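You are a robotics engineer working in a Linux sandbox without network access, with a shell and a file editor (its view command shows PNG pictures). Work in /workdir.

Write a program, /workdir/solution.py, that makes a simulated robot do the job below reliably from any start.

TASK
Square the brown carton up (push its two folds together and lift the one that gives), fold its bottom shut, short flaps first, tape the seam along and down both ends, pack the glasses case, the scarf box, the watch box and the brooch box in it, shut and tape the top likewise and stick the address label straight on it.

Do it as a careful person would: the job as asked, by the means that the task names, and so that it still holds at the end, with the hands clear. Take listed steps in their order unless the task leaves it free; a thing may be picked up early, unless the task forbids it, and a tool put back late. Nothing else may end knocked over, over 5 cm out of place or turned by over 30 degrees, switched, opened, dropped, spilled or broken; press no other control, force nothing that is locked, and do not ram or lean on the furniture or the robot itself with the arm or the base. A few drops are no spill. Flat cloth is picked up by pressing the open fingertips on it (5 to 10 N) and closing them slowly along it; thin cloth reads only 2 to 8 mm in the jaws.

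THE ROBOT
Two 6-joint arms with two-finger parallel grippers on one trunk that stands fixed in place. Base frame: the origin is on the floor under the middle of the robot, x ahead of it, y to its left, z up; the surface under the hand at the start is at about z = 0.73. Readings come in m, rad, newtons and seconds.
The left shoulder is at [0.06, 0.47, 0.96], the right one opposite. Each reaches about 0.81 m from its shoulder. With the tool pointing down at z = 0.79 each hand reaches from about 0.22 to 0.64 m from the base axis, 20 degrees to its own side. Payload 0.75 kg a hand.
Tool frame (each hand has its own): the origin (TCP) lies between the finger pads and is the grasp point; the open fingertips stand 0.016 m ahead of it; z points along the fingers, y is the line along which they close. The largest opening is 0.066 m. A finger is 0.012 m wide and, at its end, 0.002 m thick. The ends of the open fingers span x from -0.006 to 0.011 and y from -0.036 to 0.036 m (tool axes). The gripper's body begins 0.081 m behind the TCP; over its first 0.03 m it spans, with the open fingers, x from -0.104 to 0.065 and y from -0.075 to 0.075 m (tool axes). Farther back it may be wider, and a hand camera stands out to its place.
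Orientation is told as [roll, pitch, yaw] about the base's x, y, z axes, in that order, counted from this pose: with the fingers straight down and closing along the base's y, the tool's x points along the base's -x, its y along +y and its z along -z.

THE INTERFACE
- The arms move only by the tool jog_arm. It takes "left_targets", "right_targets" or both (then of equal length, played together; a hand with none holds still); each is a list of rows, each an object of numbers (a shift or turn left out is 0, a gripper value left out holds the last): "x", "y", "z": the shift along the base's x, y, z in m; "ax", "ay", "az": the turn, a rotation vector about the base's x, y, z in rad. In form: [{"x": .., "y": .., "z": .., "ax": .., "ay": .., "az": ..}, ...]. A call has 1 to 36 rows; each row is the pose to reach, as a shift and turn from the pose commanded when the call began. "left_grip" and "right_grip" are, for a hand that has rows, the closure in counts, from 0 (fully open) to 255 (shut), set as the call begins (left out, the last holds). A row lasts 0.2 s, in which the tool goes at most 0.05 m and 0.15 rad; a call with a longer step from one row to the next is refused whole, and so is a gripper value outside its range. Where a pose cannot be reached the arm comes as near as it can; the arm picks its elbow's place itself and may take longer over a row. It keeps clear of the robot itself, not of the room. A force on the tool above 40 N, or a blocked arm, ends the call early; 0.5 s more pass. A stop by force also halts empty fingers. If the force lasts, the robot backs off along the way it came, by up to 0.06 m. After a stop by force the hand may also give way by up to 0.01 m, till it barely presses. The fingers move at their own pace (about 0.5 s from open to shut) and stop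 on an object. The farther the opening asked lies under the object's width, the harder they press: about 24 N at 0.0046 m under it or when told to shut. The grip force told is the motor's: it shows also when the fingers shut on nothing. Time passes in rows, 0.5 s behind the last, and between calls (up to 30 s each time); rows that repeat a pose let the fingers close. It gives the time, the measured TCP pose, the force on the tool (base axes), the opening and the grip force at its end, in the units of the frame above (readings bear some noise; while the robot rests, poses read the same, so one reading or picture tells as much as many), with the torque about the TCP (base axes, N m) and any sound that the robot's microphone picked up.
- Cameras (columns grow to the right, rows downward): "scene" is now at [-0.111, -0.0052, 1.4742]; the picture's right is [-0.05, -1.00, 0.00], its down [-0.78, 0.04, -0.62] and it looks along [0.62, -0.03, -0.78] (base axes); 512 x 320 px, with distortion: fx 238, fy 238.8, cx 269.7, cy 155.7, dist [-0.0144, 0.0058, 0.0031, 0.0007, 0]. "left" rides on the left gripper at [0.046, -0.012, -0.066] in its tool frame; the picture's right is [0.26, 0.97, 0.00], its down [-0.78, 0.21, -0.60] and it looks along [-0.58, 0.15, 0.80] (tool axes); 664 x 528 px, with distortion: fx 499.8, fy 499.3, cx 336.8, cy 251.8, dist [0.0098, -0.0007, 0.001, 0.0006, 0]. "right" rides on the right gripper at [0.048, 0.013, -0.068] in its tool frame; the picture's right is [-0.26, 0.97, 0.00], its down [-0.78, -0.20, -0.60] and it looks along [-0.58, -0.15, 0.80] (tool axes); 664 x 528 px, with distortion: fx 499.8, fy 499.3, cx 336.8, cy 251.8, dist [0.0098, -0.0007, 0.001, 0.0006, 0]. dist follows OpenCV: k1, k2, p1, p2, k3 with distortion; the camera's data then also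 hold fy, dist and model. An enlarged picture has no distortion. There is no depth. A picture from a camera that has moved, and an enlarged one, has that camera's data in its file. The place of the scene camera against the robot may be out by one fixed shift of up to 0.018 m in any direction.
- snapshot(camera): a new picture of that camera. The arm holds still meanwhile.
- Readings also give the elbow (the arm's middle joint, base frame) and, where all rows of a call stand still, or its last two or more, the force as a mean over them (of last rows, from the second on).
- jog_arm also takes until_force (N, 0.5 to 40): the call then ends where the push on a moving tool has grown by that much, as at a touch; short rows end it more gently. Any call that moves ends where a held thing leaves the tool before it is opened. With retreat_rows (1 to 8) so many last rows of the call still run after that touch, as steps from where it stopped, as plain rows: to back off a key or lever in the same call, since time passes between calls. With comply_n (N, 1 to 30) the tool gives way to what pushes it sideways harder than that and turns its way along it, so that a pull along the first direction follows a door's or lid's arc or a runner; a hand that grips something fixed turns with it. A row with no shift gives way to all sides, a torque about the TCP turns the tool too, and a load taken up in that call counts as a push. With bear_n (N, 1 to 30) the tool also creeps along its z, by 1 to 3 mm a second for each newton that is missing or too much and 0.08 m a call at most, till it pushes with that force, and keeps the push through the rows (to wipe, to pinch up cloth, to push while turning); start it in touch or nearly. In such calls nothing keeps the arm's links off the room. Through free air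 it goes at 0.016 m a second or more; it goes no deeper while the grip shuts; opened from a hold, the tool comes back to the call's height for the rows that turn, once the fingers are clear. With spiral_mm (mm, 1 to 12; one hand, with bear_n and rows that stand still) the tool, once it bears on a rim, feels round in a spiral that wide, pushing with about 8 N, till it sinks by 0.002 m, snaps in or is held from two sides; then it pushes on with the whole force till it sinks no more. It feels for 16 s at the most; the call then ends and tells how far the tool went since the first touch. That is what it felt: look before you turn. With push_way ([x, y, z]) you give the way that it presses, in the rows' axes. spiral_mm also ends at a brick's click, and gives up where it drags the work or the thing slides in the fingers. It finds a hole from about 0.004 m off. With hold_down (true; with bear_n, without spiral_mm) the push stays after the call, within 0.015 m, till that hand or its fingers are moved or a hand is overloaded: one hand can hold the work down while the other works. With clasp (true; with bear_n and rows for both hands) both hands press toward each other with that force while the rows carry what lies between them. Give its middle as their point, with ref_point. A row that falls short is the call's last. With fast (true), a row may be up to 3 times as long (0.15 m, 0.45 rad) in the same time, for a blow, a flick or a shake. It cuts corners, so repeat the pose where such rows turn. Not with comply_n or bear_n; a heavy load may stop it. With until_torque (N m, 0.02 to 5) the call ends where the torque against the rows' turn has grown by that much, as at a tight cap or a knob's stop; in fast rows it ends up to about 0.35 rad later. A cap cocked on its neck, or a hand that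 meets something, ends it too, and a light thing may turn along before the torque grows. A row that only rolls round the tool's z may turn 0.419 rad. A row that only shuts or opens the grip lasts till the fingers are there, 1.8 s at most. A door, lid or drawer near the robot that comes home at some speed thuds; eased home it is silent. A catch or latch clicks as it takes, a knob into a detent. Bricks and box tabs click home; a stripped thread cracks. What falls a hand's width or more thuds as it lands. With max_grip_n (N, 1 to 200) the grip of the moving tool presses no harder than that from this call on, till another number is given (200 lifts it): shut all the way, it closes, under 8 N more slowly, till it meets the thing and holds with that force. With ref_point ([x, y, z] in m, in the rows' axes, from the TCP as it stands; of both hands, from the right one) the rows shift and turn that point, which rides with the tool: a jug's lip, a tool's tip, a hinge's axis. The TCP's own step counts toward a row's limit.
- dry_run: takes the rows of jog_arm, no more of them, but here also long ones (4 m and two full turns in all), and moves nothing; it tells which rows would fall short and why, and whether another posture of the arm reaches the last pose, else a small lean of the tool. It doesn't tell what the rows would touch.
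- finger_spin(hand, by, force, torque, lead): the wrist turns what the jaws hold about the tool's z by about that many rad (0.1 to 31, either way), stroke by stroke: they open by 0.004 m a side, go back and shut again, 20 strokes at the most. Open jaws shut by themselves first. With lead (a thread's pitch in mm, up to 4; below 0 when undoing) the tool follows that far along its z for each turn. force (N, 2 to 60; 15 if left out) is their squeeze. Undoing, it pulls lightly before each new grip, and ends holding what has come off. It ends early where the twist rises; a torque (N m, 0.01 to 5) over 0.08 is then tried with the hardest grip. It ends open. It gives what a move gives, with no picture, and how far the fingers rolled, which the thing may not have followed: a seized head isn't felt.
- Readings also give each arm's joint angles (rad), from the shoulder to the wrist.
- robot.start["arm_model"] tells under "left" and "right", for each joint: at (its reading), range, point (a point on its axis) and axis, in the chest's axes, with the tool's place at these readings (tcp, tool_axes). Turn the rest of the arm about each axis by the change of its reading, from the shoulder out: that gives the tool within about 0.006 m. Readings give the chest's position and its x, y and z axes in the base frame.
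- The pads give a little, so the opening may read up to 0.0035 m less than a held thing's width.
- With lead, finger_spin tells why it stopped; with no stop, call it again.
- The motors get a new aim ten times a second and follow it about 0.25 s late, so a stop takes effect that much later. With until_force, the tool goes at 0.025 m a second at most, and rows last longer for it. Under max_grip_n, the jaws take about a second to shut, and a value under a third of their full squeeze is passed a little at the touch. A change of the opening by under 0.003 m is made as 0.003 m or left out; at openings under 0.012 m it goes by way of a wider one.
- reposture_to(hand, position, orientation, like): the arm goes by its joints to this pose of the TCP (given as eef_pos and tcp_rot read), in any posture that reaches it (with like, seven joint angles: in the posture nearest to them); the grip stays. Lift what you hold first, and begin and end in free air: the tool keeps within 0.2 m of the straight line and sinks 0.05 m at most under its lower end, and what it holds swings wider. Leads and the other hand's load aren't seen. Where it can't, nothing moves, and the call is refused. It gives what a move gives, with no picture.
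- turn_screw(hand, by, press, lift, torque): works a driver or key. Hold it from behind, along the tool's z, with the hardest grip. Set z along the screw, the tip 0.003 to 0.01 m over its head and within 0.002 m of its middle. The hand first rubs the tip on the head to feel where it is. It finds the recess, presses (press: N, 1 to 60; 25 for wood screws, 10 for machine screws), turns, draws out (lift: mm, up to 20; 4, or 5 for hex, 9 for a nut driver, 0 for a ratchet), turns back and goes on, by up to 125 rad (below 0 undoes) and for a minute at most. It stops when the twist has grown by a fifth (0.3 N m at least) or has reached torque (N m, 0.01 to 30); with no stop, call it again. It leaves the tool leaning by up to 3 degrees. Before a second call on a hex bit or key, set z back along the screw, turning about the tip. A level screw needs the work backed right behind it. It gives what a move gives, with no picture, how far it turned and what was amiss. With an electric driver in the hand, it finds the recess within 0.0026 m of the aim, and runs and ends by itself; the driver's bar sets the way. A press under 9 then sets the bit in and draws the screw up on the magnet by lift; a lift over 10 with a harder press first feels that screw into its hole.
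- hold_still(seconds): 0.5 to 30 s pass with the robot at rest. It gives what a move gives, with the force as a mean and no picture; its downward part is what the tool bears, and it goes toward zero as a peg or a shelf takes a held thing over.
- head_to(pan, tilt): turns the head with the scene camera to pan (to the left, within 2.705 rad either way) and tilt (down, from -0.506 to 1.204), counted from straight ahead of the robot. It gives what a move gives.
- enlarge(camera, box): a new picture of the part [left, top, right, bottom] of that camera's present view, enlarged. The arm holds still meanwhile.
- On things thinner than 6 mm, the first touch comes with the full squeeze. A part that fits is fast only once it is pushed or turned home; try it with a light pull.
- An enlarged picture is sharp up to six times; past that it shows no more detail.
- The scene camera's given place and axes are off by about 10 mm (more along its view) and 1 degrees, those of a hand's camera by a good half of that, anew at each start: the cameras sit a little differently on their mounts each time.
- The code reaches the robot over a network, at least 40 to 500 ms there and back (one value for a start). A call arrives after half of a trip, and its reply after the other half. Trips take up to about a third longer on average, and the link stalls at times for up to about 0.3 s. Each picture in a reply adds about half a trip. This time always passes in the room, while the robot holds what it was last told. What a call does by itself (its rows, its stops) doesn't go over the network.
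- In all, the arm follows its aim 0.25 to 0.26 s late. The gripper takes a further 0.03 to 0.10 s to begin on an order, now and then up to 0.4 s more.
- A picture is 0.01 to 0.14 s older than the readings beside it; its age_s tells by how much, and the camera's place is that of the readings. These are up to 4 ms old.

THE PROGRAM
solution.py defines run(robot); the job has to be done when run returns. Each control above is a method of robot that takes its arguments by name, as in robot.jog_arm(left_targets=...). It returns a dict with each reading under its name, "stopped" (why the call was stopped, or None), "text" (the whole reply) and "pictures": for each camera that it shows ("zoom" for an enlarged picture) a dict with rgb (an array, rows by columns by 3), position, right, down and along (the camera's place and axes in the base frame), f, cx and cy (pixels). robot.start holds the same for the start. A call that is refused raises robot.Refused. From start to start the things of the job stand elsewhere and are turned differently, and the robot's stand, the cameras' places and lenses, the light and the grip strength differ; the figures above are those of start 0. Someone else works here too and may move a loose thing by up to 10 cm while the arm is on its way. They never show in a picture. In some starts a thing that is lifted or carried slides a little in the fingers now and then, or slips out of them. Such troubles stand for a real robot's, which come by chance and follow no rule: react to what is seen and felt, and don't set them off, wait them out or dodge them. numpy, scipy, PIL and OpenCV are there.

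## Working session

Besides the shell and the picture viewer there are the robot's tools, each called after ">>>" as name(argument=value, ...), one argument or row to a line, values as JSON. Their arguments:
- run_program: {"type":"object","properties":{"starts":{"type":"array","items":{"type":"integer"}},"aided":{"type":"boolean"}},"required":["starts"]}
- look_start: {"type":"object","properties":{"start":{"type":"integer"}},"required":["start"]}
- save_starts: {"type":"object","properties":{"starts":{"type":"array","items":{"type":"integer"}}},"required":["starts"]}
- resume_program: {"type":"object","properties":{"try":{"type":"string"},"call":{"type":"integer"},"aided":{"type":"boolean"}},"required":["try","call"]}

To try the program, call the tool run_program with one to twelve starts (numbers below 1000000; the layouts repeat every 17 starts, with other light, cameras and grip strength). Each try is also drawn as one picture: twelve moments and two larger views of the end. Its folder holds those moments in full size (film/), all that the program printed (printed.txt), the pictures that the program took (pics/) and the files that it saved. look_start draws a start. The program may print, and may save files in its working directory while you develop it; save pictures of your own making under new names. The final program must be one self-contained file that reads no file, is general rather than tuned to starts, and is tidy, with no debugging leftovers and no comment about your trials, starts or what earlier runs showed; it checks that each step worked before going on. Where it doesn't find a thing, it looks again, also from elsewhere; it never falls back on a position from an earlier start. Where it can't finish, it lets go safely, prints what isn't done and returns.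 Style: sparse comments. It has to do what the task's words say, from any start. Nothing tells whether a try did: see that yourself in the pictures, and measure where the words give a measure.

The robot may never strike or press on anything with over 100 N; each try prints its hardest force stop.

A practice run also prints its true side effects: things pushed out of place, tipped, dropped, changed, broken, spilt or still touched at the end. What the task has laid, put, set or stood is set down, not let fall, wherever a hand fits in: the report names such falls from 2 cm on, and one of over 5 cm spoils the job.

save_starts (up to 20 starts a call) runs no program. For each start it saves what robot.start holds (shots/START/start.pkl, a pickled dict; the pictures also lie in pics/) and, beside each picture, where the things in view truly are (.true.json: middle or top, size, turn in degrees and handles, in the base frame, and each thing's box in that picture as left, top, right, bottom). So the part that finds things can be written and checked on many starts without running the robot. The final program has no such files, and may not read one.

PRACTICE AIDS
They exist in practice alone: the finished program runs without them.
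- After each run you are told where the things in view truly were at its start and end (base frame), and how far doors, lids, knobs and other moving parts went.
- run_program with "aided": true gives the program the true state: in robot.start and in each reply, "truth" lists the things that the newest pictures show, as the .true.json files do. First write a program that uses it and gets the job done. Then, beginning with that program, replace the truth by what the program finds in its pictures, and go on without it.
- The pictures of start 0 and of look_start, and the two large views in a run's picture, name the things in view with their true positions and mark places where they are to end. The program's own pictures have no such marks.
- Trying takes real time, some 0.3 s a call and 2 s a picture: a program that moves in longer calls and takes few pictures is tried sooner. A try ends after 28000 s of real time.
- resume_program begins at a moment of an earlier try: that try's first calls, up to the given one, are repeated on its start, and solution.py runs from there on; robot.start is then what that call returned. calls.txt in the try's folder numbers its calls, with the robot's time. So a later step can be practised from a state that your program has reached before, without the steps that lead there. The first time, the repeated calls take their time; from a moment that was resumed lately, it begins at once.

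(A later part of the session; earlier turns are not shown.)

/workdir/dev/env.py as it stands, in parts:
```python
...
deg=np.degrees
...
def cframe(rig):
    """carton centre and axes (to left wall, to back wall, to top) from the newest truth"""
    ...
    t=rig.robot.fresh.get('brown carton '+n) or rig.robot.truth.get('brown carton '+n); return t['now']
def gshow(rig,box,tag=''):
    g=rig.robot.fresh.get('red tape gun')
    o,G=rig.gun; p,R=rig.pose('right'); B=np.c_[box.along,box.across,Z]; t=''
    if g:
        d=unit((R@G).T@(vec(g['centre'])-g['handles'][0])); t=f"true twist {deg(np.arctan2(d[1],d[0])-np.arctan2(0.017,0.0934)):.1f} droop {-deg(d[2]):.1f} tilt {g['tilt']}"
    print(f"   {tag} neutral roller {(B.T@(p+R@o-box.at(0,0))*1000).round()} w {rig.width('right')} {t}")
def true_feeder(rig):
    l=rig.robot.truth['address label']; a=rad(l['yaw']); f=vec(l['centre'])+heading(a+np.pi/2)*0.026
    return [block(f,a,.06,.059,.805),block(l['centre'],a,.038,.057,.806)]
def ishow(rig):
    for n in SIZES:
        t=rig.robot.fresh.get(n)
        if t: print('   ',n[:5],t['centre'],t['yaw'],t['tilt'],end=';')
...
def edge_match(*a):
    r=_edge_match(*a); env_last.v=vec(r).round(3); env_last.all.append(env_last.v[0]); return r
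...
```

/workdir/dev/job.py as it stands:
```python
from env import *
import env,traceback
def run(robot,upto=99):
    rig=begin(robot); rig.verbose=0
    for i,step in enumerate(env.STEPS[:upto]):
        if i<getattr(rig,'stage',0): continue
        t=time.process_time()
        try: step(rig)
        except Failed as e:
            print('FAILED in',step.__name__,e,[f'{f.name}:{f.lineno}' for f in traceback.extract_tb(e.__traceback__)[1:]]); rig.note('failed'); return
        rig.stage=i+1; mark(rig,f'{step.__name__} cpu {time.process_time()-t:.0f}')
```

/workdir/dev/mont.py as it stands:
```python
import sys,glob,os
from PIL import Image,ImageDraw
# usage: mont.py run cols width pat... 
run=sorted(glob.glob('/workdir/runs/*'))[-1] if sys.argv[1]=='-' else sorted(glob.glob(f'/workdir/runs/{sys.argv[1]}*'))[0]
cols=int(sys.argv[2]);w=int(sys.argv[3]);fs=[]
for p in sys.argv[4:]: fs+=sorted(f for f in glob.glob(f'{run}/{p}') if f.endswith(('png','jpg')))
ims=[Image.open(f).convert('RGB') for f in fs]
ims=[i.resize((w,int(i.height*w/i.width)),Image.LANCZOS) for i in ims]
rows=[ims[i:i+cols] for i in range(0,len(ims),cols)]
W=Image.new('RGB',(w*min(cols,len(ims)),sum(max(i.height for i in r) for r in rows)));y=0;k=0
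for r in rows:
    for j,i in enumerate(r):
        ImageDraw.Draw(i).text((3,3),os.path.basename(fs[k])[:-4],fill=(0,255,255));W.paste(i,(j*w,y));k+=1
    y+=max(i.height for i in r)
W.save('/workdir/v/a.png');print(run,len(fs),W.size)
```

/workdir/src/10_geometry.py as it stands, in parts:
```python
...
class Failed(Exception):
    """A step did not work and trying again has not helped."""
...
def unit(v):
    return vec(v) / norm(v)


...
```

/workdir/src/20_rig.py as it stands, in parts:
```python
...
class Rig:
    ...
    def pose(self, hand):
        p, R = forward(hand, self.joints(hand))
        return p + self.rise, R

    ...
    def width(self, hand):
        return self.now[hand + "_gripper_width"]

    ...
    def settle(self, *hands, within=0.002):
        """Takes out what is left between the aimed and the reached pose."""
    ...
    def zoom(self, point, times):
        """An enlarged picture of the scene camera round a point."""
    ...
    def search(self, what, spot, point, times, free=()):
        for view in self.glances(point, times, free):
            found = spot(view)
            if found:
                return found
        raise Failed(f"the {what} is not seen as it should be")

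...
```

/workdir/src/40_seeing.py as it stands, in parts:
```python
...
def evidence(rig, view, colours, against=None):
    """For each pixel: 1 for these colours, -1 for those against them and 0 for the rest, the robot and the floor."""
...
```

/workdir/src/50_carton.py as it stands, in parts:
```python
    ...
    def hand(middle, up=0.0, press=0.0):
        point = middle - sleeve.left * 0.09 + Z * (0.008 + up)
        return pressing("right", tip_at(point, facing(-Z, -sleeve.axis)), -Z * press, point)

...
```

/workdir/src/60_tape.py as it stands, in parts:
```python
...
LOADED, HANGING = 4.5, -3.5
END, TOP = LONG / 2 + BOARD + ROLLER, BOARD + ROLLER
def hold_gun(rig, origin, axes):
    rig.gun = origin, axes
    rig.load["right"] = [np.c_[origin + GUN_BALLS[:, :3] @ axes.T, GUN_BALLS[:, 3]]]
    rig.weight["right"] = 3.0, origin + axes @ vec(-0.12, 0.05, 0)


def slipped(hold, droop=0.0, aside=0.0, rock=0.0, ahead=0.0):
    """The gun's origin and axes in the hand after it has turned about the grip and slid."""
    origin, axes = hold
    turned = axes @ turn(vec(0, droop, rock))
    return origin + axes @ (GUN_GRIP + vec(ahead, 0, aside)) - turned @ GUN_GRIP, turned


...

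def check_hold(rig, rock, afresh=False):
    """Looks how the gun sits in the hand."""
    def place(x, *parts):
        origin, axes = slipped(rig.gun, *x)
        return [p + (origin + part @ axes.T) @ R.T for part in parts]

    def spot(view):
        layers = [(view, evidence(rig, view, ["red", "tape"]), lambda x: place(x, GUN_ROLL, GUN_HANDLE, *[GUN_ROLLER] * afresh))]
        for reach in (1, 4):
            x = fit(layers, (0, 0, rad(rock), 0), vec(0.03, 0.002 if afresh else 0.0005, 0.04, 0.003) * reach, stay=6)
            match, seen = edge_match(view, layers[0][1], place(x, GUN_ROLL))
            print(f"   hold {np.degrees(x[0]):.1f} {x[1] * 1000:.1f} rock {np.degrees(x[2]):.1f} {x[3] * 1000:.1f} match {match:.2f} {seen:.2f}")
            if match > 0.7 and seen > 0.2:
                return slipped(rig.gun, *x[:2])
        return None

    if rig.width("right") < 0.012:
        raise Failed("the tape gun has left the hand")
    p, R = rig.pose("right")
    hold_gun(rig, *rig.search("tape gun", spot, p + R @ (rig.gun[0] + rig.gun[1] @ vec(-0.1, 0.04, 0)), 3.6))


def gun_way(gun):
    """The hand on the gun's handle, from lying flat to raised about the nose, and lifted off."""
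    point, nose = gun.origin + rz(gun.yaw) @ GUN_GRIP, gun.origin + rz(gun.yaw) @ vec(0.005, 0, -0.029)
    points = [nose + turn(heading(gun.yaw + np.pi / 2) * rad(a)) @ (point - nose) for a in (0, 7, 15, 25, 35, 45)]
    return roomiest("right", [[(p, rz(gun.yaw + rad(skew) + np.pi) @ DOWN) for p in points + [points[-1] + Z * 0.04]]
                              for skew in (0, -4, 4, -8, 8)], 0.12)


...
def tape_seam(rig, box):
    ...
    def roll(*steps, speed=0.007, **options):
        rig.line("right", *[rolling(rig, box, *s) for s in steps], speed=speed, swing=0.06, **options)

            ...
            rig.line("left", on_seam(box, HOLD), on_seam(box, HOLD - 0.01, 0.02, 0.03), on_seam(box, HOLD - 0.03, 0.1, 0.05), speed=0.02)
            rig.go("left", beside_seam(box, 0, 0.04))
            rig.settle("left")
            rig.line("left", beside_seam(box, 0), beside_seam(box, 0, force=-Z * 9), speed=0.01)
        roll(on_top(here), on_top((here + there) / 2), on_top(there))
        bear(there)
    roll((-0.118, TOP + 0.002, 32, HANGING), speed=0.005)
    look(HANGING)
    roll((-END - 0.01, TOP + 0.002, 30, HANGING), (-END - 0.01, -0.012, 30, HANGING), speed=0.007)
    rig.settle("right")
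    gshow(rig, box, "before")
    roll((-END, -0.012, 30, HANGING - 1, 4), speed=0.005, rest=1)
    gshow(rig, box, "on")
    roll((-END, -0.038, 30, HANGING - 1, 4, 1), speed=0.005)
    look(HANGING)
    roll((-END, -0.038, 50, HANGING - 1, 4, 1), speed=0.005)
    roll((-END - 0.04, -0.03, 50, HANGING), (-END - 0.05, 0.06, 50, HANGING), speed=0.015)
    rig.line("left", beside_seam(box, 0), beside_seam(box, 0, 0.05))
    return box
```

```bash
cd /workdir && cat src/70_pack.py src/80_label.py dev/dry.py dev/t13.py; ls runs/077_start1/pics | grep png | tail -30; cat runs/077_start1/printed.txt | cut -c1-170 | tail -80
```

```text
# Packing

SLOTS = {"glasses case": (-0.035, 0.034), "scarf box": (-0.042, -0.034), "watch box": (0.07, -0.034), "brooch box": (0.078, 0.034)}
ITEM_GRIP = 8
FLOOR = TABLE + 2 * BOARD


class OldItem:
    def outline(self, grow=0.0):
        u, v = np.meshgrid(np.linspace(-1, 1, 7) * (self.length / 2 + grow), np.linspace(-1, 1, 3) * (self.width / 2 + grow))
        return self.middle + u.reshape(-1, 1) * heading(self.yaw) + v.reshape(-1, 1) * heading(self.yaw + np.pi / 2)

    def grasp(self, turned, tilt, offset=0.0, skew=0.0, roll=0.0):
        """The hand on it, leaning by tilt toward its camera's side. Skew and roll go when the jaws shut."""
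        R = rz(self.yaw + turned + skew + np.pi) @ DOWN @ ry(tilt) @ rx(roll)
        pad = self.middle + heading(self.yaw + turned) * offset + Z * (self.height - 0.012)
        return pad - 0.008 * R[:, 2], R

    def holds(self, tilts, loose):
        turns = np.arange(0, 2 * np.pi, np.pi / 2 if self.length == self.width else np.pi)
        misfits = [(0, 0, 0)]
        if loose:
            misfits = [(o, rad(s), rad(r)) for o in ((0, -0.02, 0.02, -0.04, 0.04) if self.length > 0.1 else (0,))
                       for s in (0, -12, 12) for r in (0, -7, 7, -13, 13)]
        return sorted(((t, rad(a), *m) for t in turns for a in tilts for m in misfits),
                      key=lambda h: abs(h[1]) + 15 * abs(h[2]) + 2 * abs(h[3]) + 3 * abs(h[4]))


def fits(hand, pose, blocks, margin=0.003):
    """Whether the hand can come straight down to this pose."""
    if min(slack(hand, (pose[0] + Z * up, pose[1])) for up in (0, 0.07)) < 0.06:
        return False
    centres, radii = balls(hand, inverse(hand, *pose))
    centres = np.vstack([pose[0] + HAND_POINTS[:, :3] @ pose[1].T, centres[0, len(HAND_BALLS):]])
    return gap_to_blocks(centres, np.r_[HAND_POINTS[:, 3], radii[len(HAND_BALLS):]], blocks) > margin


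def packing_hold(item, blocks):
    holds = item.holds((0, 10, 20), False)[::1 if item.length > 0.1 else -1]
    return next((h for h in holds if fits("right", item.grasp(*h), blocks)), None)


def relay(item, blocks, later, edge):
    """A hand, its hold and a free place for the item, from where the right hand can pack it among the later blocks."""
    places = [Item(item.name, (x, y), a) for x in np.arange(edge + 0.035, 0.47, 0.02) for y in np.arange(-0.02, 0.17, 0.02)
              for a in np.arange(0, np.pi, np.pi / 8)]
    places.sort(key=lambda p: norm((p.middle - vec(edge + 0.06, 0.06, TABLE)) * (1, 0.7, 0)))
    standing = [b for b in blocks + later if b[5] > TABLE]
    places = [p for p in places if p.outline()[:, 0].min() > edge - 0.02 and gap_to_blocks(p.outline(), 0.014, standing) > 0]
    good = {}
    for loose in (False, True):
        for hand in HANDS:
            for hold in item.holds((0, 10, -10, 20, -20, 30, -30, -40), loose):
                if not fits(hand, item.grasp(*hold), blocks, 0.003 - 0.004 * loose):
                    continue
                for k, place in enumerate(places):
                    if k not in good:
                        good[k] = packing_hold(place, later) is not None
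                    for flip in (0, np.pi) if good[k] else ():
                        if fits(hand, place.grasp(hold[0] + flip, *hold[1:3]), blocks):
                            return hand, hold, Item(item.name, place.middle, place.yaw + flip)
    return None


def corners_in_hand(item, hold):
    p, R = item.grasp(*hold[:3])
    low = item.outline()[[0, 6, 14, 20]]
    return (np.vstack([low, low + Z * item.height]) - p) @ R


def slot_pose(box, item, hold):
    """The hand leans away from the walls: the long things go to the near end and the small ones to the far end."""
    along, across = SLOTS[item.name]
    small = along > 0
    R = turn(box.along * rad(12) * np.sign(across)) @ rz(box.yaw + np.pi * small) @ DOWN @ ry(max(hold[1], rad(21) * small))
    corners = corners_in_hand(item, hold) @ R.T
    point = box.at(along, across) - corners.mean(0)
    return vec(point[0], point[1], FLOOR + 0.004 - corners[:, 2].min()), R


def take(rig, hand, item, hold):
    p, R = item.grasp(*hold)
    rig.go(hand, (p + Z * 0.07, R), grip=FULL)
    rig.line(hand, (p + Z * 0.03, R), speed=0.02)
    rig.settle(hand, within=0.0015)
    rig.line(hand, (p + Z * 0.01, R), speed=0.01)
    rig.note("touch")
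    rig.line(hand, (p, R), speed=0.01)
    rig.grip(hand, 0, rest=8, max_grip_n=ITEM_GRIP)
    rig.note("gripped")
    corners = corners_in_hand(item, hold)
    middles = [corners[[0, 2, 4, 6]].mean(0), corners.mean(0), corners[[1, 3, 5, 7]].mean(0)]
    rig.load[hand] = [np.c_[middles, np.full(3, 0.03)]]
    rig.line(hand, (p + Z * 0.07, R), speed=0.015)
    rig.note("lifted")


def let_go(rig, hand, item):
    rig.grip(hand, min(item.width + 0.009, FULL), rest=3)
    rig.load[hand] = ()


def put_down(rig, hand, place, hold):
    p, R = place.grasp(*hold[:3])
    rig.go(hand, (p + Z * 0.07, R), pace=0.7)
    rig.line(hand, (p + Z * 0.015, R), speed=0.015)
    rig.settle(hand)
    rig.line(hand, (p + Z * 0.001, R), speed=0.008)
    let_go(rig, hand, place)
    rig.line(hand, (p + Z * 0.07, R), speed=0.02)


def put_in(rig, box, item, hold):
    p, R = slot_pose(box, item, hold)
    middle = box.at(-0.1 * 0 + 0.6 * SLOTS[item.name][0], 0.3 * SLOTS[item.name][1])
    high = vec(p[0], p[1], 0) + middle - box.at(*SLOTS[item.name]) + Z * (box.rim + FLAP + 0.06), R
    rig.go("right", high, pace=0.7)
    rig.settle("right")
    rig.line("right", (high[0] - Z * 0.09, R), (p + Z * 0.05, R), speed=0.015)
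    rig.settle("right")
    rig.line("right", (p, R), speed=0.008, rest=1)
    rig.note("in")
    let_go(rig, "right", item)
    rig.note("released")
    rig.line("right", (p + Z * 0.04, R), (high[0] - Z * 0.09, R), high, speed=0.02)


def pack(rig, box, fixed, edge):
    left = set(SIZES)
    while left:
        items = find_items(rig, left)
        rig.blocks.update(box.splayed())

        def blocks(name):
            return list(ROOM.values()) + fixed + list(box.splayed().values()) + [i.block() for n, i in items.items() if n != name]

        order = sorted(items.values(), key=lambda i: norm(i.middle - vec(edge + 0.04, 0.05, TABLE)))
        item = next((i for i in order if packing_hold(i, blocks(i.name))), None)
        if item:
            hold = packing_hold(item, blocks(item.name))
            print("pack", item.name, np.degrees(hold))
            rig.park("left")
            take(rig, "right", item, hold)
            box = find_box(rig, box)
            put_in(rig, box, item, hold)
            left.discard(item.name)
            rig.park("right")
            continue
        item, plan = next(((i, plan) for i in order if (plan := relay(i, blocks(i.name), blocks(i.name), edge))), (None, None))
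        if not plan:
            raise Failed("no way to take the " + " or the ".join(left))
        hand, hold, place = plan
        print("relay", item.name, hand, np.degrees(hold), place.middle, np.degrees(place.yaw))
        take(rig, hand, item, hold)
        put_down(rig, hand, place, hold)
        rig.park(hand)
    return box


# Labelling

LABEL = 0.114, 0.076
LABEL_HEIGHT = 0.805
LABEL_ASIDE = 0.04


def label_pinch(middle, yaw, skew, back=0.0, up=0.0, pitch=28):
    """The left hand with its jaws over and under the near end of a level label, whose cross axis stays level in them."""
    R = rz(yaw) @ ry(rad(pitch)) @ rz(skew) @ facing(X, Y)
    p, R = tip_at(middle - heading(yaw) * (LABEL[0] / 2 - 0.013 + back) + Z * up, R)
    return p - R[:, 0] * 0.0025, R


def stick_label(rig, box, middle, yaw):
    target = box.at(0, LABEL_ASIDE, BOARD)
    skew = max(rad(np.arange(-25, 6, 5)), key=lambda s: min(slack("left", label_pinch(*at, s, back, up)) for at in ((middle, yaw), (target, box.yaw))
                                                            for back, up in ((0, 0), (0.05, 0), (0, 0.1))))
    print("skew", np.degrees(skew))

    def take(*a, **k):
        return label_pinch(middle, yaw, skew, *a, **k)

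    def lay(*a, **k):
        return label_pinch(target, box.yaw, skew, *a, **k)

    def press(along, up, force=0.0):
        point = target + box.along * along + Z * up
        return pressing("right", tip_at(point, facing(-Z, -box.along)), -Z * force, point)

    rig.go("left", take(0.05, 0.005), grip=0.03)
    rig.line("left", take(0.025, -0.002), speed=0.02)
    rig.settle("left", within=0.001)
    rig.line("left", take(0, -0.002), speed=0.01, rest=1)
    rig.grip("left", 0, rest=5, max_grip_n=200)
    lshow(rig, "shut")
    rig.line("left", take(0, 0.03), take(0.01, 0.1), speed=0.01)
    lshow(rig, "up")
    rig.go("left", lay(-0.028, 0.1), pace=0.6)
    rig.peer("right", target + Z * 0.03, [target - box.across * 0.2 + box.along * 0.04 + Z * 0.08])
    rig.line("left", lay(-0.028, 0.075), speed=0.01)
    rig.settle("left", within=0.001)
    for step in ((-0.026, 0.062), (-0.016, 0.045), (-0.005, 0.025), (0, 0.008)):
        rig.line("left", lay(*step), speed=0.005, rest=1)
        rig.look("right")
        lshow(rig, str(step))
    mark(rig, "label laid")
    rig.go("right", press(0.04, 0.04), grip=0.045)
    rig.settle("right")
    rig.line("right", press(0.04, 0), press(0.04, 0, 6), speed=0.008, rest=3)
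    lshow(rig, "pressed")
    rig.line("left", lay(0, 0.012), grip=0.008, rest=3)
    lshow(rig, "opened")
    rig.line("left", lay(0.03, 0.012), speed=0.005, rest=1)
    lshow(rig, "out")
    rig.line("left", lay(0.05, 0.06), speed=0.02)
    rig.park("left")
    for along in (0.02, 0, -0.02, -0.04):
        rig.line("right", press(along + 0.02, 0.008), press(along, 0.008), press(along, 0), press(along, 0, 6), speed=0.01, rest=2)
        lshow(rig, "press", "right")
    rig.line("right", press(-0.04, 0), press(-0.04, 0.06), speed=0.02)
    rig.park("right")
    rig.zoom(target, 5)
"""offline kinematic stand-in for the robot: checks reach, routes and clearance"""
import sys; sys.path.insert(0,'/workdir/dev')
from vis import *
import env
class Fake:
    class Refused(Exception): pass
    def __init__(s,k=1):
        s.start=pickle.load(open(f'/workdir/shots/{k}/start.pkl','rb')); s.r=dict(s.start); s.t=0; s.n=0; s.reset(); s.fresh=s.truth={}
        s.cmd={h:(vec(s.r[h+'_eef_pos']),Rotation.from_euler('xyz',s.r[h+'_tcp_rot']).as_matrix()@DOWN) for h in HANDS}
        for h in HANDS: s.put(h,s.cmd[h])
    def reset(s): s.low={h:9 for h in HANDS}; s.gap=9; s.room=(9,'')
    def put(s,h,pose):
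        s.cmd[h]=pose; q=inverse(h,*pose); s.r[h+'_eef_pos']=pose[0]; s.r[h+'_tcp_rot']=Rotation.from_matrix(pose[1]@DOWN).as_euler('xyz'); s.r[h+'_joint angles']=np.insert(q,2,0)
    def reply(s): s.n+=1; return dict(s.r,stopped=None,text='',time=s.t)
    def jog_arm(s,**o):
        base=dict(s.cmd); n=max(len(o.get(h+'_targets',[])) for h in HANDS)
        for i in range(n):
            for h in HANDS:
                if h+'_targets' in o:
                    r=o[h+'_targets'][i]; s.put(h,(base[h][0]+vec(r['x'],r['y'],r['z']),turn(vec(r['ax'],r['ay'],r['az']))@base[h][1])); s.low[h]=min(s.low[h],slack(h,s.cmd[h]))
            B=[balls(h,inverse(h,*s.cmd[h]),s.rig.load[h]) for h in HANDS]
            s.gap=min(s.gap,gap_between(*B)[0]); N=[k for k in s.rig.blocks if k not in s.skip]
            for h,b in zip(HANDS,B):
                if gap_to_blocks(*b,[s.rig.blocks[k] for k in N])[0]<s.room[0]: s.room=min((gap_to_blocks(*b,[s.rig.blocks[k]])[0],h[0]+':'+k) for k in N)
        s.t+=0.2*n+0.8; return s.reply()
    def hold_still(s,seconds): s.t+=seconds; return s.reply()
    def reposture_to(s,**o): return s.reply()
    skip=('table',)+CARTON
def layout(k):
    f=f'/workdir/data/lay{k}.pkl'
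    if not os.path.exists(f):
        from t6 import mkrig
        d=data(k); r=mkrig(d); Zm=d['zooms']; T=d['truth']
        th={n:spot_item(r,Zm['label' if n[0]=='a' else 'items'],n) or Item(n,T[n]['centre'],rad(T[n]['yaw'])) for n in SIZES}; th['sleeve']=spot_sleeve(r,Zm['carton'],[FLAT]); th['gun']=spot_gun(r,Zm['gun'])
        B={}; [B.update(t.blocks()) for t in th.values()]; fb=B['feeder']
        B.update(spot_clutter(r,Zm['all'],[p for t in th.values() for p in t.parts()]+[slab(fb,fb[2],.125,.125,TABLE,fb[5])]))
        pickle.dump((th,B,r.edge),open(f,'wb'))
    return pickle.load(open(f,'rb'))
def dry(k=1,quiet=False):
    f=Fake(k); rig=Rig(f); f.rig=rig; rig.things,B,rig.edge=layout(k); rig.things['carton']=rig.things['sleeve']; rig.things['tape gun']=rig.things['gun']; rig.log=[]
    def note(tag,*a,**k):
        rig.log.append((tag,f.low['left'],f.low['right'],f.gap,f.room))
        if not quiet: print(f'  {tag}: slack l {f.low["left"]:.2f} r {f.low["right"]:.2f} gap {f.gap*1000:.0f} room {f.room[0]*1000:.0f} {f.room[1]} t={f.t:.0f}')
        f.reset()
    rig.note=note; rig.settle=lambda *a,**k:None; env.find_box=lambda rig,box,*a,**k:keep(rig,box)
    rig.allowance=lambda h,q:0; rig.park(*HANDS); rig.blocks=dict(ROOM,**B); f.reset()
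    return rig
def worst(rig):
    L=rig.log; rig.log=[]
    return ' | '.join(f'{n} {min(L,key=lambda l:l[i])[i]:.2f}@{min(L,key=lambda l:l[i])[0]}' for n,i in (('L',1),('R',2)))+f' | gap {min(l[3] for l in L)*1000:.0f} | room {min(l[4] for l in L)[0]*1000:.0f} {min(l[4] for l in L)[1]}@{min(L,key=lambda l:l[4])[0]}'
from dry import *
RIM=TABLE+FLAP+WALL+.001; LOW=TABLE+WALL+.002
def T(name,f):
    try: f(); print(f'   {name:8s}',worst(rig))
    except Failed as e: print(f'   {name:8s} FAILED',e,worst(rig) if rig.log else ''); rig.log=[]; rig.robot.reset()
for k,(x,y) in ((1,(.41,-.18)),(0,(.38,-.19)),(3,(.43,-.17))):
    rig=dry(k,True); s=rig.things['sleeve']; s=Sleeve(s.middle,s.yaw,SQUARE); keep(rig,s); print(k,x,y)
    env.find_sleeve=lambda rig,*a,**k:s
    T('stand',lambda:stand_on_top(rig,s,vec(x,y,0)))
    b=keep(rig,Box((x,y),np.pi/2,RIM))
    T('shorts',lambda:fold_short_flaps(rig,b,False)); b=keep(rig,b.bent(80,0)); t=Box((x-.01,y+.01),rad(158),RIM,b.flaps)
    T('slide',lambda:(rig.park('left'),slide(rig,b,t,(0,1))))
    keep(rig,t); T('longs',lambda:fold_long_flaps(rig,t,t.rim<.9))
    t=keep(rig,t.bent(90,90).near_yaw(0)); u=Box((x+.01,y-.03),rad(-5),LOW); rig.park(*HANDS)
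    T('turn',lambda:turn_over(rig,t,u)); keep(rig,u)
    T('splay',lambda:splay_long_flaps(rig,u)); u=keep(rig,u.bent(0,-35)); t=Box(t.middle,t.yaw,LOW,u.flaps)
    T('slide',lambda:slide(rig,u,t,(-1,0))); keep(rig,t)
    T('shorts',lambda:fold_short_flaps(rig,t,True)); t=keep(rig,t.bent(80,-35))
    T('longs',lambda:fold_long_flaps(rig,t,t.rim<.9))
142_zoom.png
147_zoom.png
148_zoom.png
154_zoom.png
155_zoom.png
158_zoom.png
170_zoom.png
171_zoom.png
178_zoom.png
179_zoom.png
183_zoom.png
184_zoom.png
187_zoom.png
188_zoom.png
194_zoom.png
195_zoom.png
207_zoom.png
208_zoom.png
214_zoom.png
215_zoom.png
222_zoom.png
223_zoom.png
229_zoom.png
230_zoom.png
244_zoom.png
resumed, mismatch 0.2
   fit [ 0.403 -0.176] -22 [80.  0. 80.  0.] [0.928 0.781]
folded: c=[ 0.416 -0.182  0.866] long=[-0.92  0.4   0.  ] up=[-0. -0. -1.] wall 89 B 90 90 90 90 T ? ? 5 -2
   fit [ 0.415 -0.181] -24 [90. 90. 90. 90.] [0.931 0.666]
held: c=[ 0.411 -0.179  0.866] long=[-0.93  0.38  0.  ] up=[-0.    0.01 -1.  ] wall 92 B 90 90 90 90 T 0 ? ? -1
   fit [ 0.412 -0.178] -22 [90. 90. 90. 90.] [0.953 0.581]
MARK longs cpu 1 call 126 t=273.3
MARK gun cpu 0 call 135 t=293.7
   fit [ 0.412 -0.176] -22 [90. 90. 90. 90.] [0.963 0.614]
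   hold -2.7 16.3 rock 3.8 10.5 match 0.93 0.52
    neutral roller [160. -20.  68.] w 0.0192 true twist 0.5 droop 0.5 tilt 86
   behind neutral roller [162.   2. -33.] w 0.0192 true twist 0.8 droop -1.2 tilt 86
   [144]>> heard: rip
   fit [ 0.412 -0.176] -22 [90. 90. 90. 90.] [0.963 0.607]
   hold -1.0 -1.1 rock -8.6 15.3 match 0.90 0.61
    neutral roller [117.   1. -30.] w 0.0194 true twist 2.9 droop 1.8 tilt 88
   up neutral roller [117.   3.  -4.] w 0.0194 true twist 3.2 droop 1.0 tilt 88
   [149]>> heard: rip
   give 0.7
   fit [ 0.412 -0.176] -22 [90. 90. 90. 90.] [0.96  0.595]
   hold 0.4 -0.3 rock 2.3 5.3 match 0.92 0.56
    neutral roller [101.   2.  16.] w 0.0193 true twist 3.0 droop 0.3 tilt 87
   [152]>> heard: rip
   give 2.1
   fit [ 0.412 -0.177] -23 [90. 90. 90. 90.] [0.961 0.593]
   hold -0.9 -0.3 rock -11.5 18.3 match 0.89 0.60
    neutral roller [60. -6. 18.] w 0.0193 true twist 2.7 droop 1.5 tilt 87
   [158]>> heard: rip
   give 1.4
   fit [ 0.412 -0.176] -23 [90. 90. 90. 90.] [0.961 0.599]
   hold 0.1 -1.1 rock -19.4 19.6 match 0.81 0.63
    neutral roller [22. -5. 17.] w 0.0193 true twist 2.6 droop 2.0 tilt 88
   give 1.5
   [170]>> heard: rip, rip
   give 2.4
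   fit [ 0.414 -0.174] -23 [90. 90. 90. 90.] [0.936 0.645]
   hold -1.5 1.3 rock -21.9 19.3 match 0.86 0.49
    neutral roller [-28. -12.  14.] w 0.0192 true twist 2.7 droop 3.1 tilt 87
   [176]>> heard: rip, rip
   give 2.0
   fit [ 0.414 -0.173] -22 [90. 90. 90. 90.] [0.937 0.423]
   hold 3.0 -0.3 rock 3.1 -1.5 match 0.94 0.20
    neutral roller [-68.   6.  10.] w 0.0193 true twist 3.5 droop -0.1 tilt 84
   [182]>> heard: rip, rip
   give -1.6
   give -2.6
   fit [ 0.407 -0.171] -23 [90. 90. 90. 90.] [0.927 0.548]
   hold -3.4 -1.2 rock 6.9 -7.8 match 0.73 0.59
    neutral roller [-104.  -11.   29.] w 0.0191 true twist 1.7 droop 3.3 tilt 83
   before neutral roller [-138.    1.   -2.] w 0.019 true twist -0.6 droop 1.1 tilt 83
   [190]>> heard: rip
   on neutral roller [-127.    2.   12.] w 0.019 true twist -3.3 droop 0.3 tilt 83
   fit [ 0.408 -0.171] -23 [90. 90. 90. 90.] [0.93  0.609]
   hold 2.4 -1.4 rock -3.4 17.2 match 0.76 0.89
    neutral roller [-134.   19.    1.] w 0.0188 true twist 1.8 droop -3.2 tilt 86
   [197]>> heard: snap
taped: c=[0. 0. 0.] long=[1. 0. 0.] up=[0. 0. 1.] wall ? B ? ? ? ? T ? ? ? ?
MARK tape cpu 6 call 206 t=444.5
```

```bash
cd /workdir && python dev/mont.py 077_start1 4 480 'pics/13[6-9]_zoom.png' 'pics/14[0-9]_zoom.png' 'pics/154_zoom.png' 'pics/17[1-9]_zoom.png' 'pics/188_zoom.png' 'pics/208_zoom.png' 'pics/215_zoom.png' 'pics/223_zoom.png' 'pics/230_zoom.png' 'pics/244_zoom.png'; tail -30 runs/077_start1/calls.txt | cut -c1-120; ls runs/077_start1
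```

```text
/workdir/runs/077_start1 13 (1920, 1200)
177 377.7 s jog_arm
178 378.1 s enlarge
179 378.9 s enlarge
180 380.9 s jog_arm
181 382.2 s jog_arm
182 386.5 s jog_arm
183 387.7 s jog_arm
184 389.0 s jog_arm
185 390.9 s jog_arm
186 391.3 s enlarge
187 392.1 s enlarge
188 395.6 s jog_arm
189 396.8 s jog_arm
190 398.9 s jog_arm
191 401.0 s jog_arm
192 401.3 s enlarge
193 402.2 s enlarge
194 406.5 s jog_arm
195 409.5 s jog_arm
196 411.4 s jog_arm
197 419.7 s jog_arm
198 425.8 s jog_arm
199 427.6 s jog_arm
200 432.3 s jog_arm
201 434.2 s jog_arm
202 435.8 s jog_arm
203 441.3 s jog_arm
204 442.6 s jog_arm
205 442.9 s enlarge
206 444.5 s hold_still
calls.txt
film
film.png
pics
printed.txt
solution.py
```

View /workdir/v/a.png

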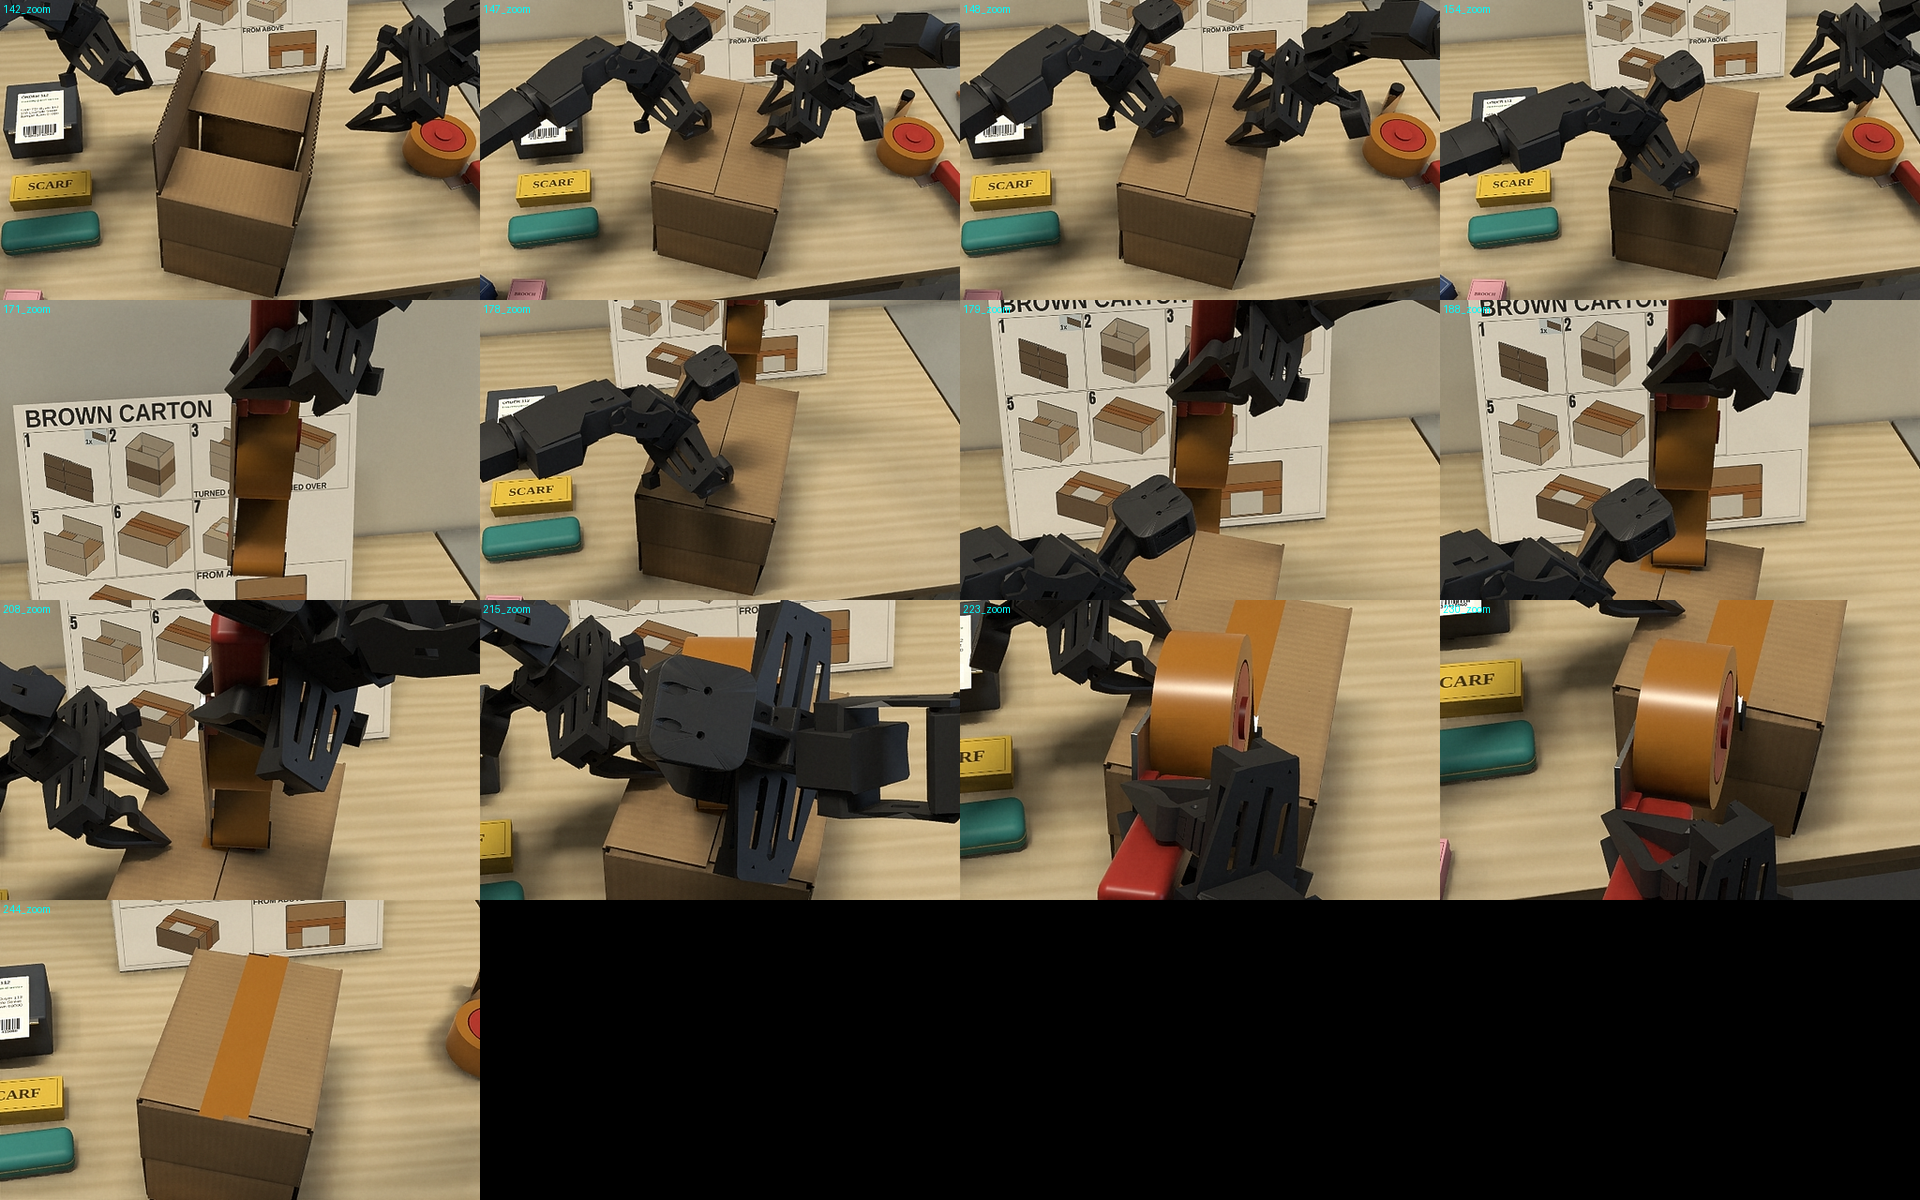

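```bash
cd /workdir && python - <<'E'
import re
s=open('dev/env.py').read()
a=s.index('def gshow'); b=s.index('def true_feeder')
s=s[:a]+'''def gshow(rig,box,tag=''):
    rig.zoom(box.at(0,0,0.03),2.0)
    g=rig.robot.fresh.get('red tape gun')
    o,G=rig.gun; p,R=rig.pose('right'); B=np.c_[box.along,box.across,Z]; t=''
    if g:
        d=unit(vec(g['centre'])-g['handles'][0]); dl=(R@G).T@d
        A=Rotation.align_vectors([d,(R@G)[:,2]],[unit(vec(.0934,.017,0)),Z],[np.inf,1])[0].as_matrix()
        ro=vec(g['handles'][0])+A@vec(.231,-.037,0); c,C=cframe(rig)
        al=C[:,0]*np.sign(C[:,0]@box.along); up=C[:,2]*np.sign(C[2,2]); T=np.c_[al,np.cross(up,al),up]
        t=f"TRUE {((T.T@(ro-c)-Z*.0505)*1000).round()} twist {deg(np.arctan2(dl[1],dl[0])-np.arctan2(0.017,0.0934)):.1f} droop {-deg(dl[2]):.1f} tilt {g['tilt']} hand {deg(np.arccos(A[2,2])):.0f} ctilt {deg(np.arccos(up[2])):.0f}"
    print(f"   {tag} neutral {(B.T@(p+R@o-box.at(0,0))*1000).round()} {t}".replace(". "," ").replace(".]","]"))
'''+s[b:]
open('dev/env.py','w').write(s)
s=open('src/60_tape.py').read()
a=s.index('def check_hold'); b=s.index('def gun_way')
s=s[:a]+'''def check_hold(rig, rock, afresh=False):
    """Looks how far to the side the gun sits in the hand."""
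    def place(x, *parts):
        origin, axes = slipped(rig.gun, x[0], x[1] * afresh, rad(rock))
        return [p + (origin + part @ axes.T) @ R.T for part in parts]

    def spot(view):
        found = evidence(rig, view, ["red", "tape"])
        for reach in (1, 4):
            x = fit([(view, found, lambda x: place(x, GUN_ROLL, GUN_HANDLE, *[GUN_ROLLER] * afresh))], (0, 0), vec(0.03, 0.003) * reach, stay=20)
            match, seen = edge_match(view, found, place(x, GUN_ROLL))
            print(f"   hold {np.degrees(x[0]):.1f} {x[1] * 1000 * afresh:.1f} match {match:.2f} {seen:.2f}")
            if match > 0.65 and seen > 0.15:
                return slipped(rig.gun, x[0], x[1] * afresh)
        return None

    if rig.width("right") < 0.012:
        raise Failed("the tape gun has left the hand")
    p, R = rig.pose("right")
    hold_gun(rig, *rig.search("tape gun", spot, p + R @ (rig.gun[0] + rig.gun[1] @ vec(-0.1, 0.04, 0)), 3.6))


'''+s[b:]
s=s.replace('''    roll((-END - 0.01, TOP + 0.002, 30, HANGING), (-END - 0.01, -0.012, 30, HANGING), speed=0.007)
    rig.settle("right")
    gshow(rig, box, "before")
    roll((-END, -0.012, 30, HANGING - 1, 4), speed=0.005, rest=1)
''','''    roll((-END - 0.018, TOP + 0.002, 30, HANGING), speed=0.007)
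    rig.settle("right")
    gshow(rig, box, "out")
    roll((-END - 0.018, -0.02, 30, HANGING), speed=0.007)
    rig.settle("right")
    gshow(rig, box, "before")
    roll((-END, -0.02, 30, HANGING - 1, 4), speed=0.005, rest=1)
''')
open('src/60_tape.py','w').write(s)
E
cat dev/step.py
```

```text
import job
def run(robot): job.run(robot,7)
```

>>> resume_program(
  try="077_start1",
  call=135,
  aided=true,
)

```text
start 1: the program ran to its end; ended at 460 s after 92 calls; force stops 0; side effects: none; picture: runs/078_start1/film.png
truly, at the start (base frame, m): brown carton middle [0.437, -0.145, 0.732], turned -90.0 degrees; glasses case middle [0.403, 0.105, 0.748], turned -89.0 degrees; brown carton inside top [0.392, -0.145, 0.818], turned -90.0 degrees; scarf box middle [0.487, 0.105, 0.745], turned -92.0 degrees; watch box middle [0.303, 0.233, 0.75], turned -132.0 degrees; brooch box middle [0.282, 0.145, 0.744], turned -100.0 degrees; address label middle [0.6, 0.115, 0.805], turned -90.0 degrees; brown carton back bottom flap middle [0.343, -0.315, 0.742], turned to 0.0 degrees (shut 90.0, open 0.0); brown carton back wall middle [0.437, -0.315, 0.742], turned to 178.0 degrees (shut 90.0, open 0.0); brown carton front bottom flap middle [0.343, -0.145, 0.732], turned to 0.0 degrees (shut 90.0, open 0.0); brown carton left bottom flap middle [0.347, -0.11, 0.739], turned to 0.0 degrees (shut 90.0, open 0.0); brown carton left wall middle [0.437, -0.11, 0.739], turned to 2.0 degrees (shut 90.0, open 0.0); brown carton back top flap middle [0.531, -0.315, 0.742], turned to 0.0 degrees (shut 90.0, open 0.0); brown carton front top flap middle [0.531, -0.145, 0.732], turned to 0.0 degrees (shut 90.0, open 0.0); brown carton left top flap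 middle [0.527, -0.11, 0.739], turned to 0.0 degrees (shut 90.0, open 0.0); red tape gun middle [0.451, -0.566, 0.759], turned 10.0 degrees
truly, at the end (base frame, m): brown carton middle [0.383, -0.254, 0.866], turned -23.0 degrees; glasses case middle [0.403, 0.105, 0.748], turned -89.0 degrees; brown carton inside top [0.416, -0.174, 0.911], turned -23.0 degrees; scarf box middle [0.487, 0.105, 0.745], turned -92.0 degrees; watch box middle [0.303, 0.233, 0.75], turned -132.0 degrees; brooch box middle [0.282, 0.145, 0.744], turned -100.0 degrees; address label middle [0.6, 0.115, 0.805], turned -90.0 degrees; battery pack middle [0.342, 0.49, 0.753], turned -86.0 degrees; purple turntable middle [0.332, 0.655, 0.739], turned -90.0 degrees; red tape gun middle [0.463, -0.56, 0.759], turned 11.0 degrees; side rail middle [0.517, 0.512, 0.747], turned -90.0 degrees; side rail middle [0.517, 0.462, 0.747], turned -90.0 degrees; light bar middle [0.517, 0.411, 0.752], turned 0.0 degrees; bar rest middle [0.517, 0.4, 0.736], turned -90.0 degrees; light bar middle [0.517, 0.359, 0.752], turned 0.0 degrees; orange t-shirt middle [0.54, -0.809, 0.76], its own corners (two of the hem, then the upper outer ends) [[0.554, -0.843, 0.737], [0.557, -0.816, 0.731], [0.625, -0.751, 0.731], [0.439, -0.837, 0.731]], the middle of its top edge [0.522, -0.765, 0.732], 21% lying open
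truly, parts that move: brown carton back bottom flap turns from 90 (shut) to 0 (open) degrees: 0 at the start, -1.3 to 90.3 on the way, 90.3 at the end; brown carton back wall turns from 90 (shut) to 0 (open) degrees: 178 at the start, 87.9 to 178 on the way, 87.9 at the end; brown carton front bottom flap turns from 90 (shut) to 0 (open) degrees: 0 at the start, -0.9 to 90.3 on the way, 90.2 at the end; brown carton left bottom flap turns from 90 (shut) to 0 (open) degrees: 0 at the start, 0 to 90.1 on the way, 90.1 at the end; brown carton left wall turns from 90 (shut) to 0 (open) degrees: 2 at the start, 2 to 92.1 on the way, 92.1 at the end; brown carton back top flap turns from 90 (shut) to 0 (open) degrees: 0 at the start, -2.5 to 2.8 on the way, 2 at the end; brown carton front top flap turns from 90 (shut) to 0 (open) degrees: 0 at the start, 0 to 5 on the way, 4.9 at the end; brown carton left top flap turns from 90 (shut) to 0 (open) degrees: 0 at the start, 0 to 0 on the way, 0 at the end
-0.177] -22 [90. 90. 90. 90.] [0.961 0.611]
   hold -3.0 14.6 match 0.93 0.53
    neutral [160 -18  69] TRUE [167 -13  68] twist 0.5 droop 1.0 tilt 86 hand 90 ctilt 0
   behind neutral [166   1 -30] TRUE [171   6 -29] twist 0.0 droop 1.1 tilt 88 hand 91 ctilt 0
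   fit [ 0.412 -0.177] -23 [90. 90. 90. 90.] [0.96  0.602]
   hold -0.2 0.0 match 0.88 0.52
    neutral [118   4 -32] TRUE [134   8 -31] twist 3.3 droop 0.9 tilt 88 hand 91 ctilt 0
   up neutral [117   5  -5] TRUE [133  11  -4] twist 3.1 droop 1.1 tilt 89 hand 92 ctilt 0
   [153]>> heard: rip
   give 1.9
   give 1.5
   fit [ 0.412 -0.177] -23 [90. 90. 90. 90.] [0.958 0.59 ]
   hold 0.1 -0.0 match 0.90 0.53
    neutral [101  -0  17] TRUE [115   3  17] twist 2.8 droop 0.5 tilt 87 hand 90 ctilt 0
   [158]>> heard: rip
   give 2.1
   fit [ 0.412 -0.176] -22 [90. 90. 90. 90.] [0.961 0.584]
   hold 0.3 -0.0 match 0.87 0.50
    neutral [61 -3 17] TRUE [73 -0 17] twist 2.3 droop 0.2 tilt 87 hand 90 ctilt 0
   [167]>> heard: rip
   give 1.9
   fit [ 0.412 -0.176] -22 [90. 90. 90. 90.] [0.96  0.588]
   hold 0.2 0.0 match 0.89 0.38
    neutral [21 -7 17] TRUE [34 -2 18] twist 2.6 droop 0.9 tilt 86 hand 90 ctilt 0
   give 1.9
   [183]>> heard: rip, rip
   give 1.4
   fit [ 0.414 -0.173] -23 [90. 90. 90. 90.] [0.937 0.642]
   hold -0.6 0.0 match 0.77 0.28
    neutral [-28 -10  13] TRUE [-16  -2  16] twist 2.5 droop 1.6 tilt 85 hand 90 ctilt 0
   [192]>> heard: rip, rip
   give 0.7
   fit [ 0.415 -0.171] -22 [90. 90. 90. 90.] [0.943 0.42 ]
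   hold 1.0 0.0 match 0.95 0.18
    neutral [-67  -3   9] TRUE [-54   1  15] twist 3.8 droop -0.2 tilt 82 hand 89 ctilt 0
   give -2.9
   give -3.0
   fit [ 0.409 -0.17 ] -23 [90. 90. 90. 90.] [0.931 0.546]
   hold 0.6 -0.0 match 0.62 0.52
   hold 3.6 -0.0 match 0.71 0.54
    neutral [-101   10   31] TRUE [-100    1   36] twist 1.9 droop -4.0 tilt 83 hand 91 ctilt 0
   [205]>> heard: snap
   out neutral [-147   -0   27] TRUE [-150   -9   30] twist 1.0 droop -4.0 tilt 81 hand 89 ctilt 0
   before neutral [-148   -1  -10] TRUE [-148  -11   -6] twist 1.6 droop -4.4 tilt 81 hand 89 ctilt 0
   on neutral [-129    1   -5] TRUE [-142  -19  -14] twist -3.4 droop -7.4 tilt 84 hand 88 ctilt 0
   fit [ 0.409 -0.169] -23 [90. 90. 90. 90.] [0.929 0.598]
   hold -4.5 -0.0 match 0.80 0.64
    neutral [-130  -17  -27] TRUE [-140  -25  -36] twist -3.1 droop -3.2 tilt 84 hand 87 ctilt 0
taped: c=[0. 0. 0.] long=[1. 0. 0.] up=[0. 0. 1.] wall ? B ? ? ? ? T ? ? ? ?
MARK tape cpu 6 call 227 t=459.9
```

```bash
cd /workdir && head -12 runs/078_start1/printed.txt | cut -c1-150; ls runs/078_start1/pics | grep png | tail -42 | tr '\n' ' '; python dev/mont.py 078_start1 2 800 "pics/$(ls runs/078_start1/pics | grep png | tail -1)" film/$(ls runs/078_start1/film | tail -1)
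```

```text
resumed, mismatch 0.2
   fit [ 0.412 -0.177] -22 [90. 90. 90. 90.] [0.961 0.611]
   hold -3.0 14.6 match 0.93 0.53
    neutral [160 -18  69] TRUE [167 -13  68] twist 0.5 droop 1.0 tilt 86 hand 90 ctilt 0
   behind neutral [166   1 -30] TRUE [171   6 -29] twist 0.0 droop 1.1 tilt 88 hand 91 ctilt 0
   fit [ 0.412 -0.177] -23 [90. 90. 90. 90.] [0.96  0.602]
   hold -0.2 0.0 match 0.88 0.52
    neutral [118   4 -32] TRUE [134   8 -31] twist 3.3 droop 0.9 tilt 88 hand 91 ctilt 0
   up neutral [117   5  -5] TRUE [133  11  -4] twist 3.1 droop 1.1 tilt 89 hand 92 ctilt 0
   [153]>> heard: rip
   give 1.9
   give 1.5
171_zoom.png 172_zoom.png 173_zoom.png 178_zoom.png 181_zoom.png 182_zoom.png 183_zoom.png 185_zoom.png 189_zoom.png 190_zoom.png 191_zoom.png 195_zoom.png 196_zoom.png 197_zoom.png 204_zoom.png 205_zoom.png 206_zoom.png 222_zoom.png 223_zoom.png 224_zoom.png 231_zoom.png 232_zoom.png 233_zoom.png 239_zoom.png 240_zoom.png 241_zoom.png 244_zoom.png 246_zoom.png 248_zoom.png 250_zoom.png 251_zoom.png 252_zoom.png 266_zoom.png /workdir/runs/078_start1 2 (1600, 500)
```

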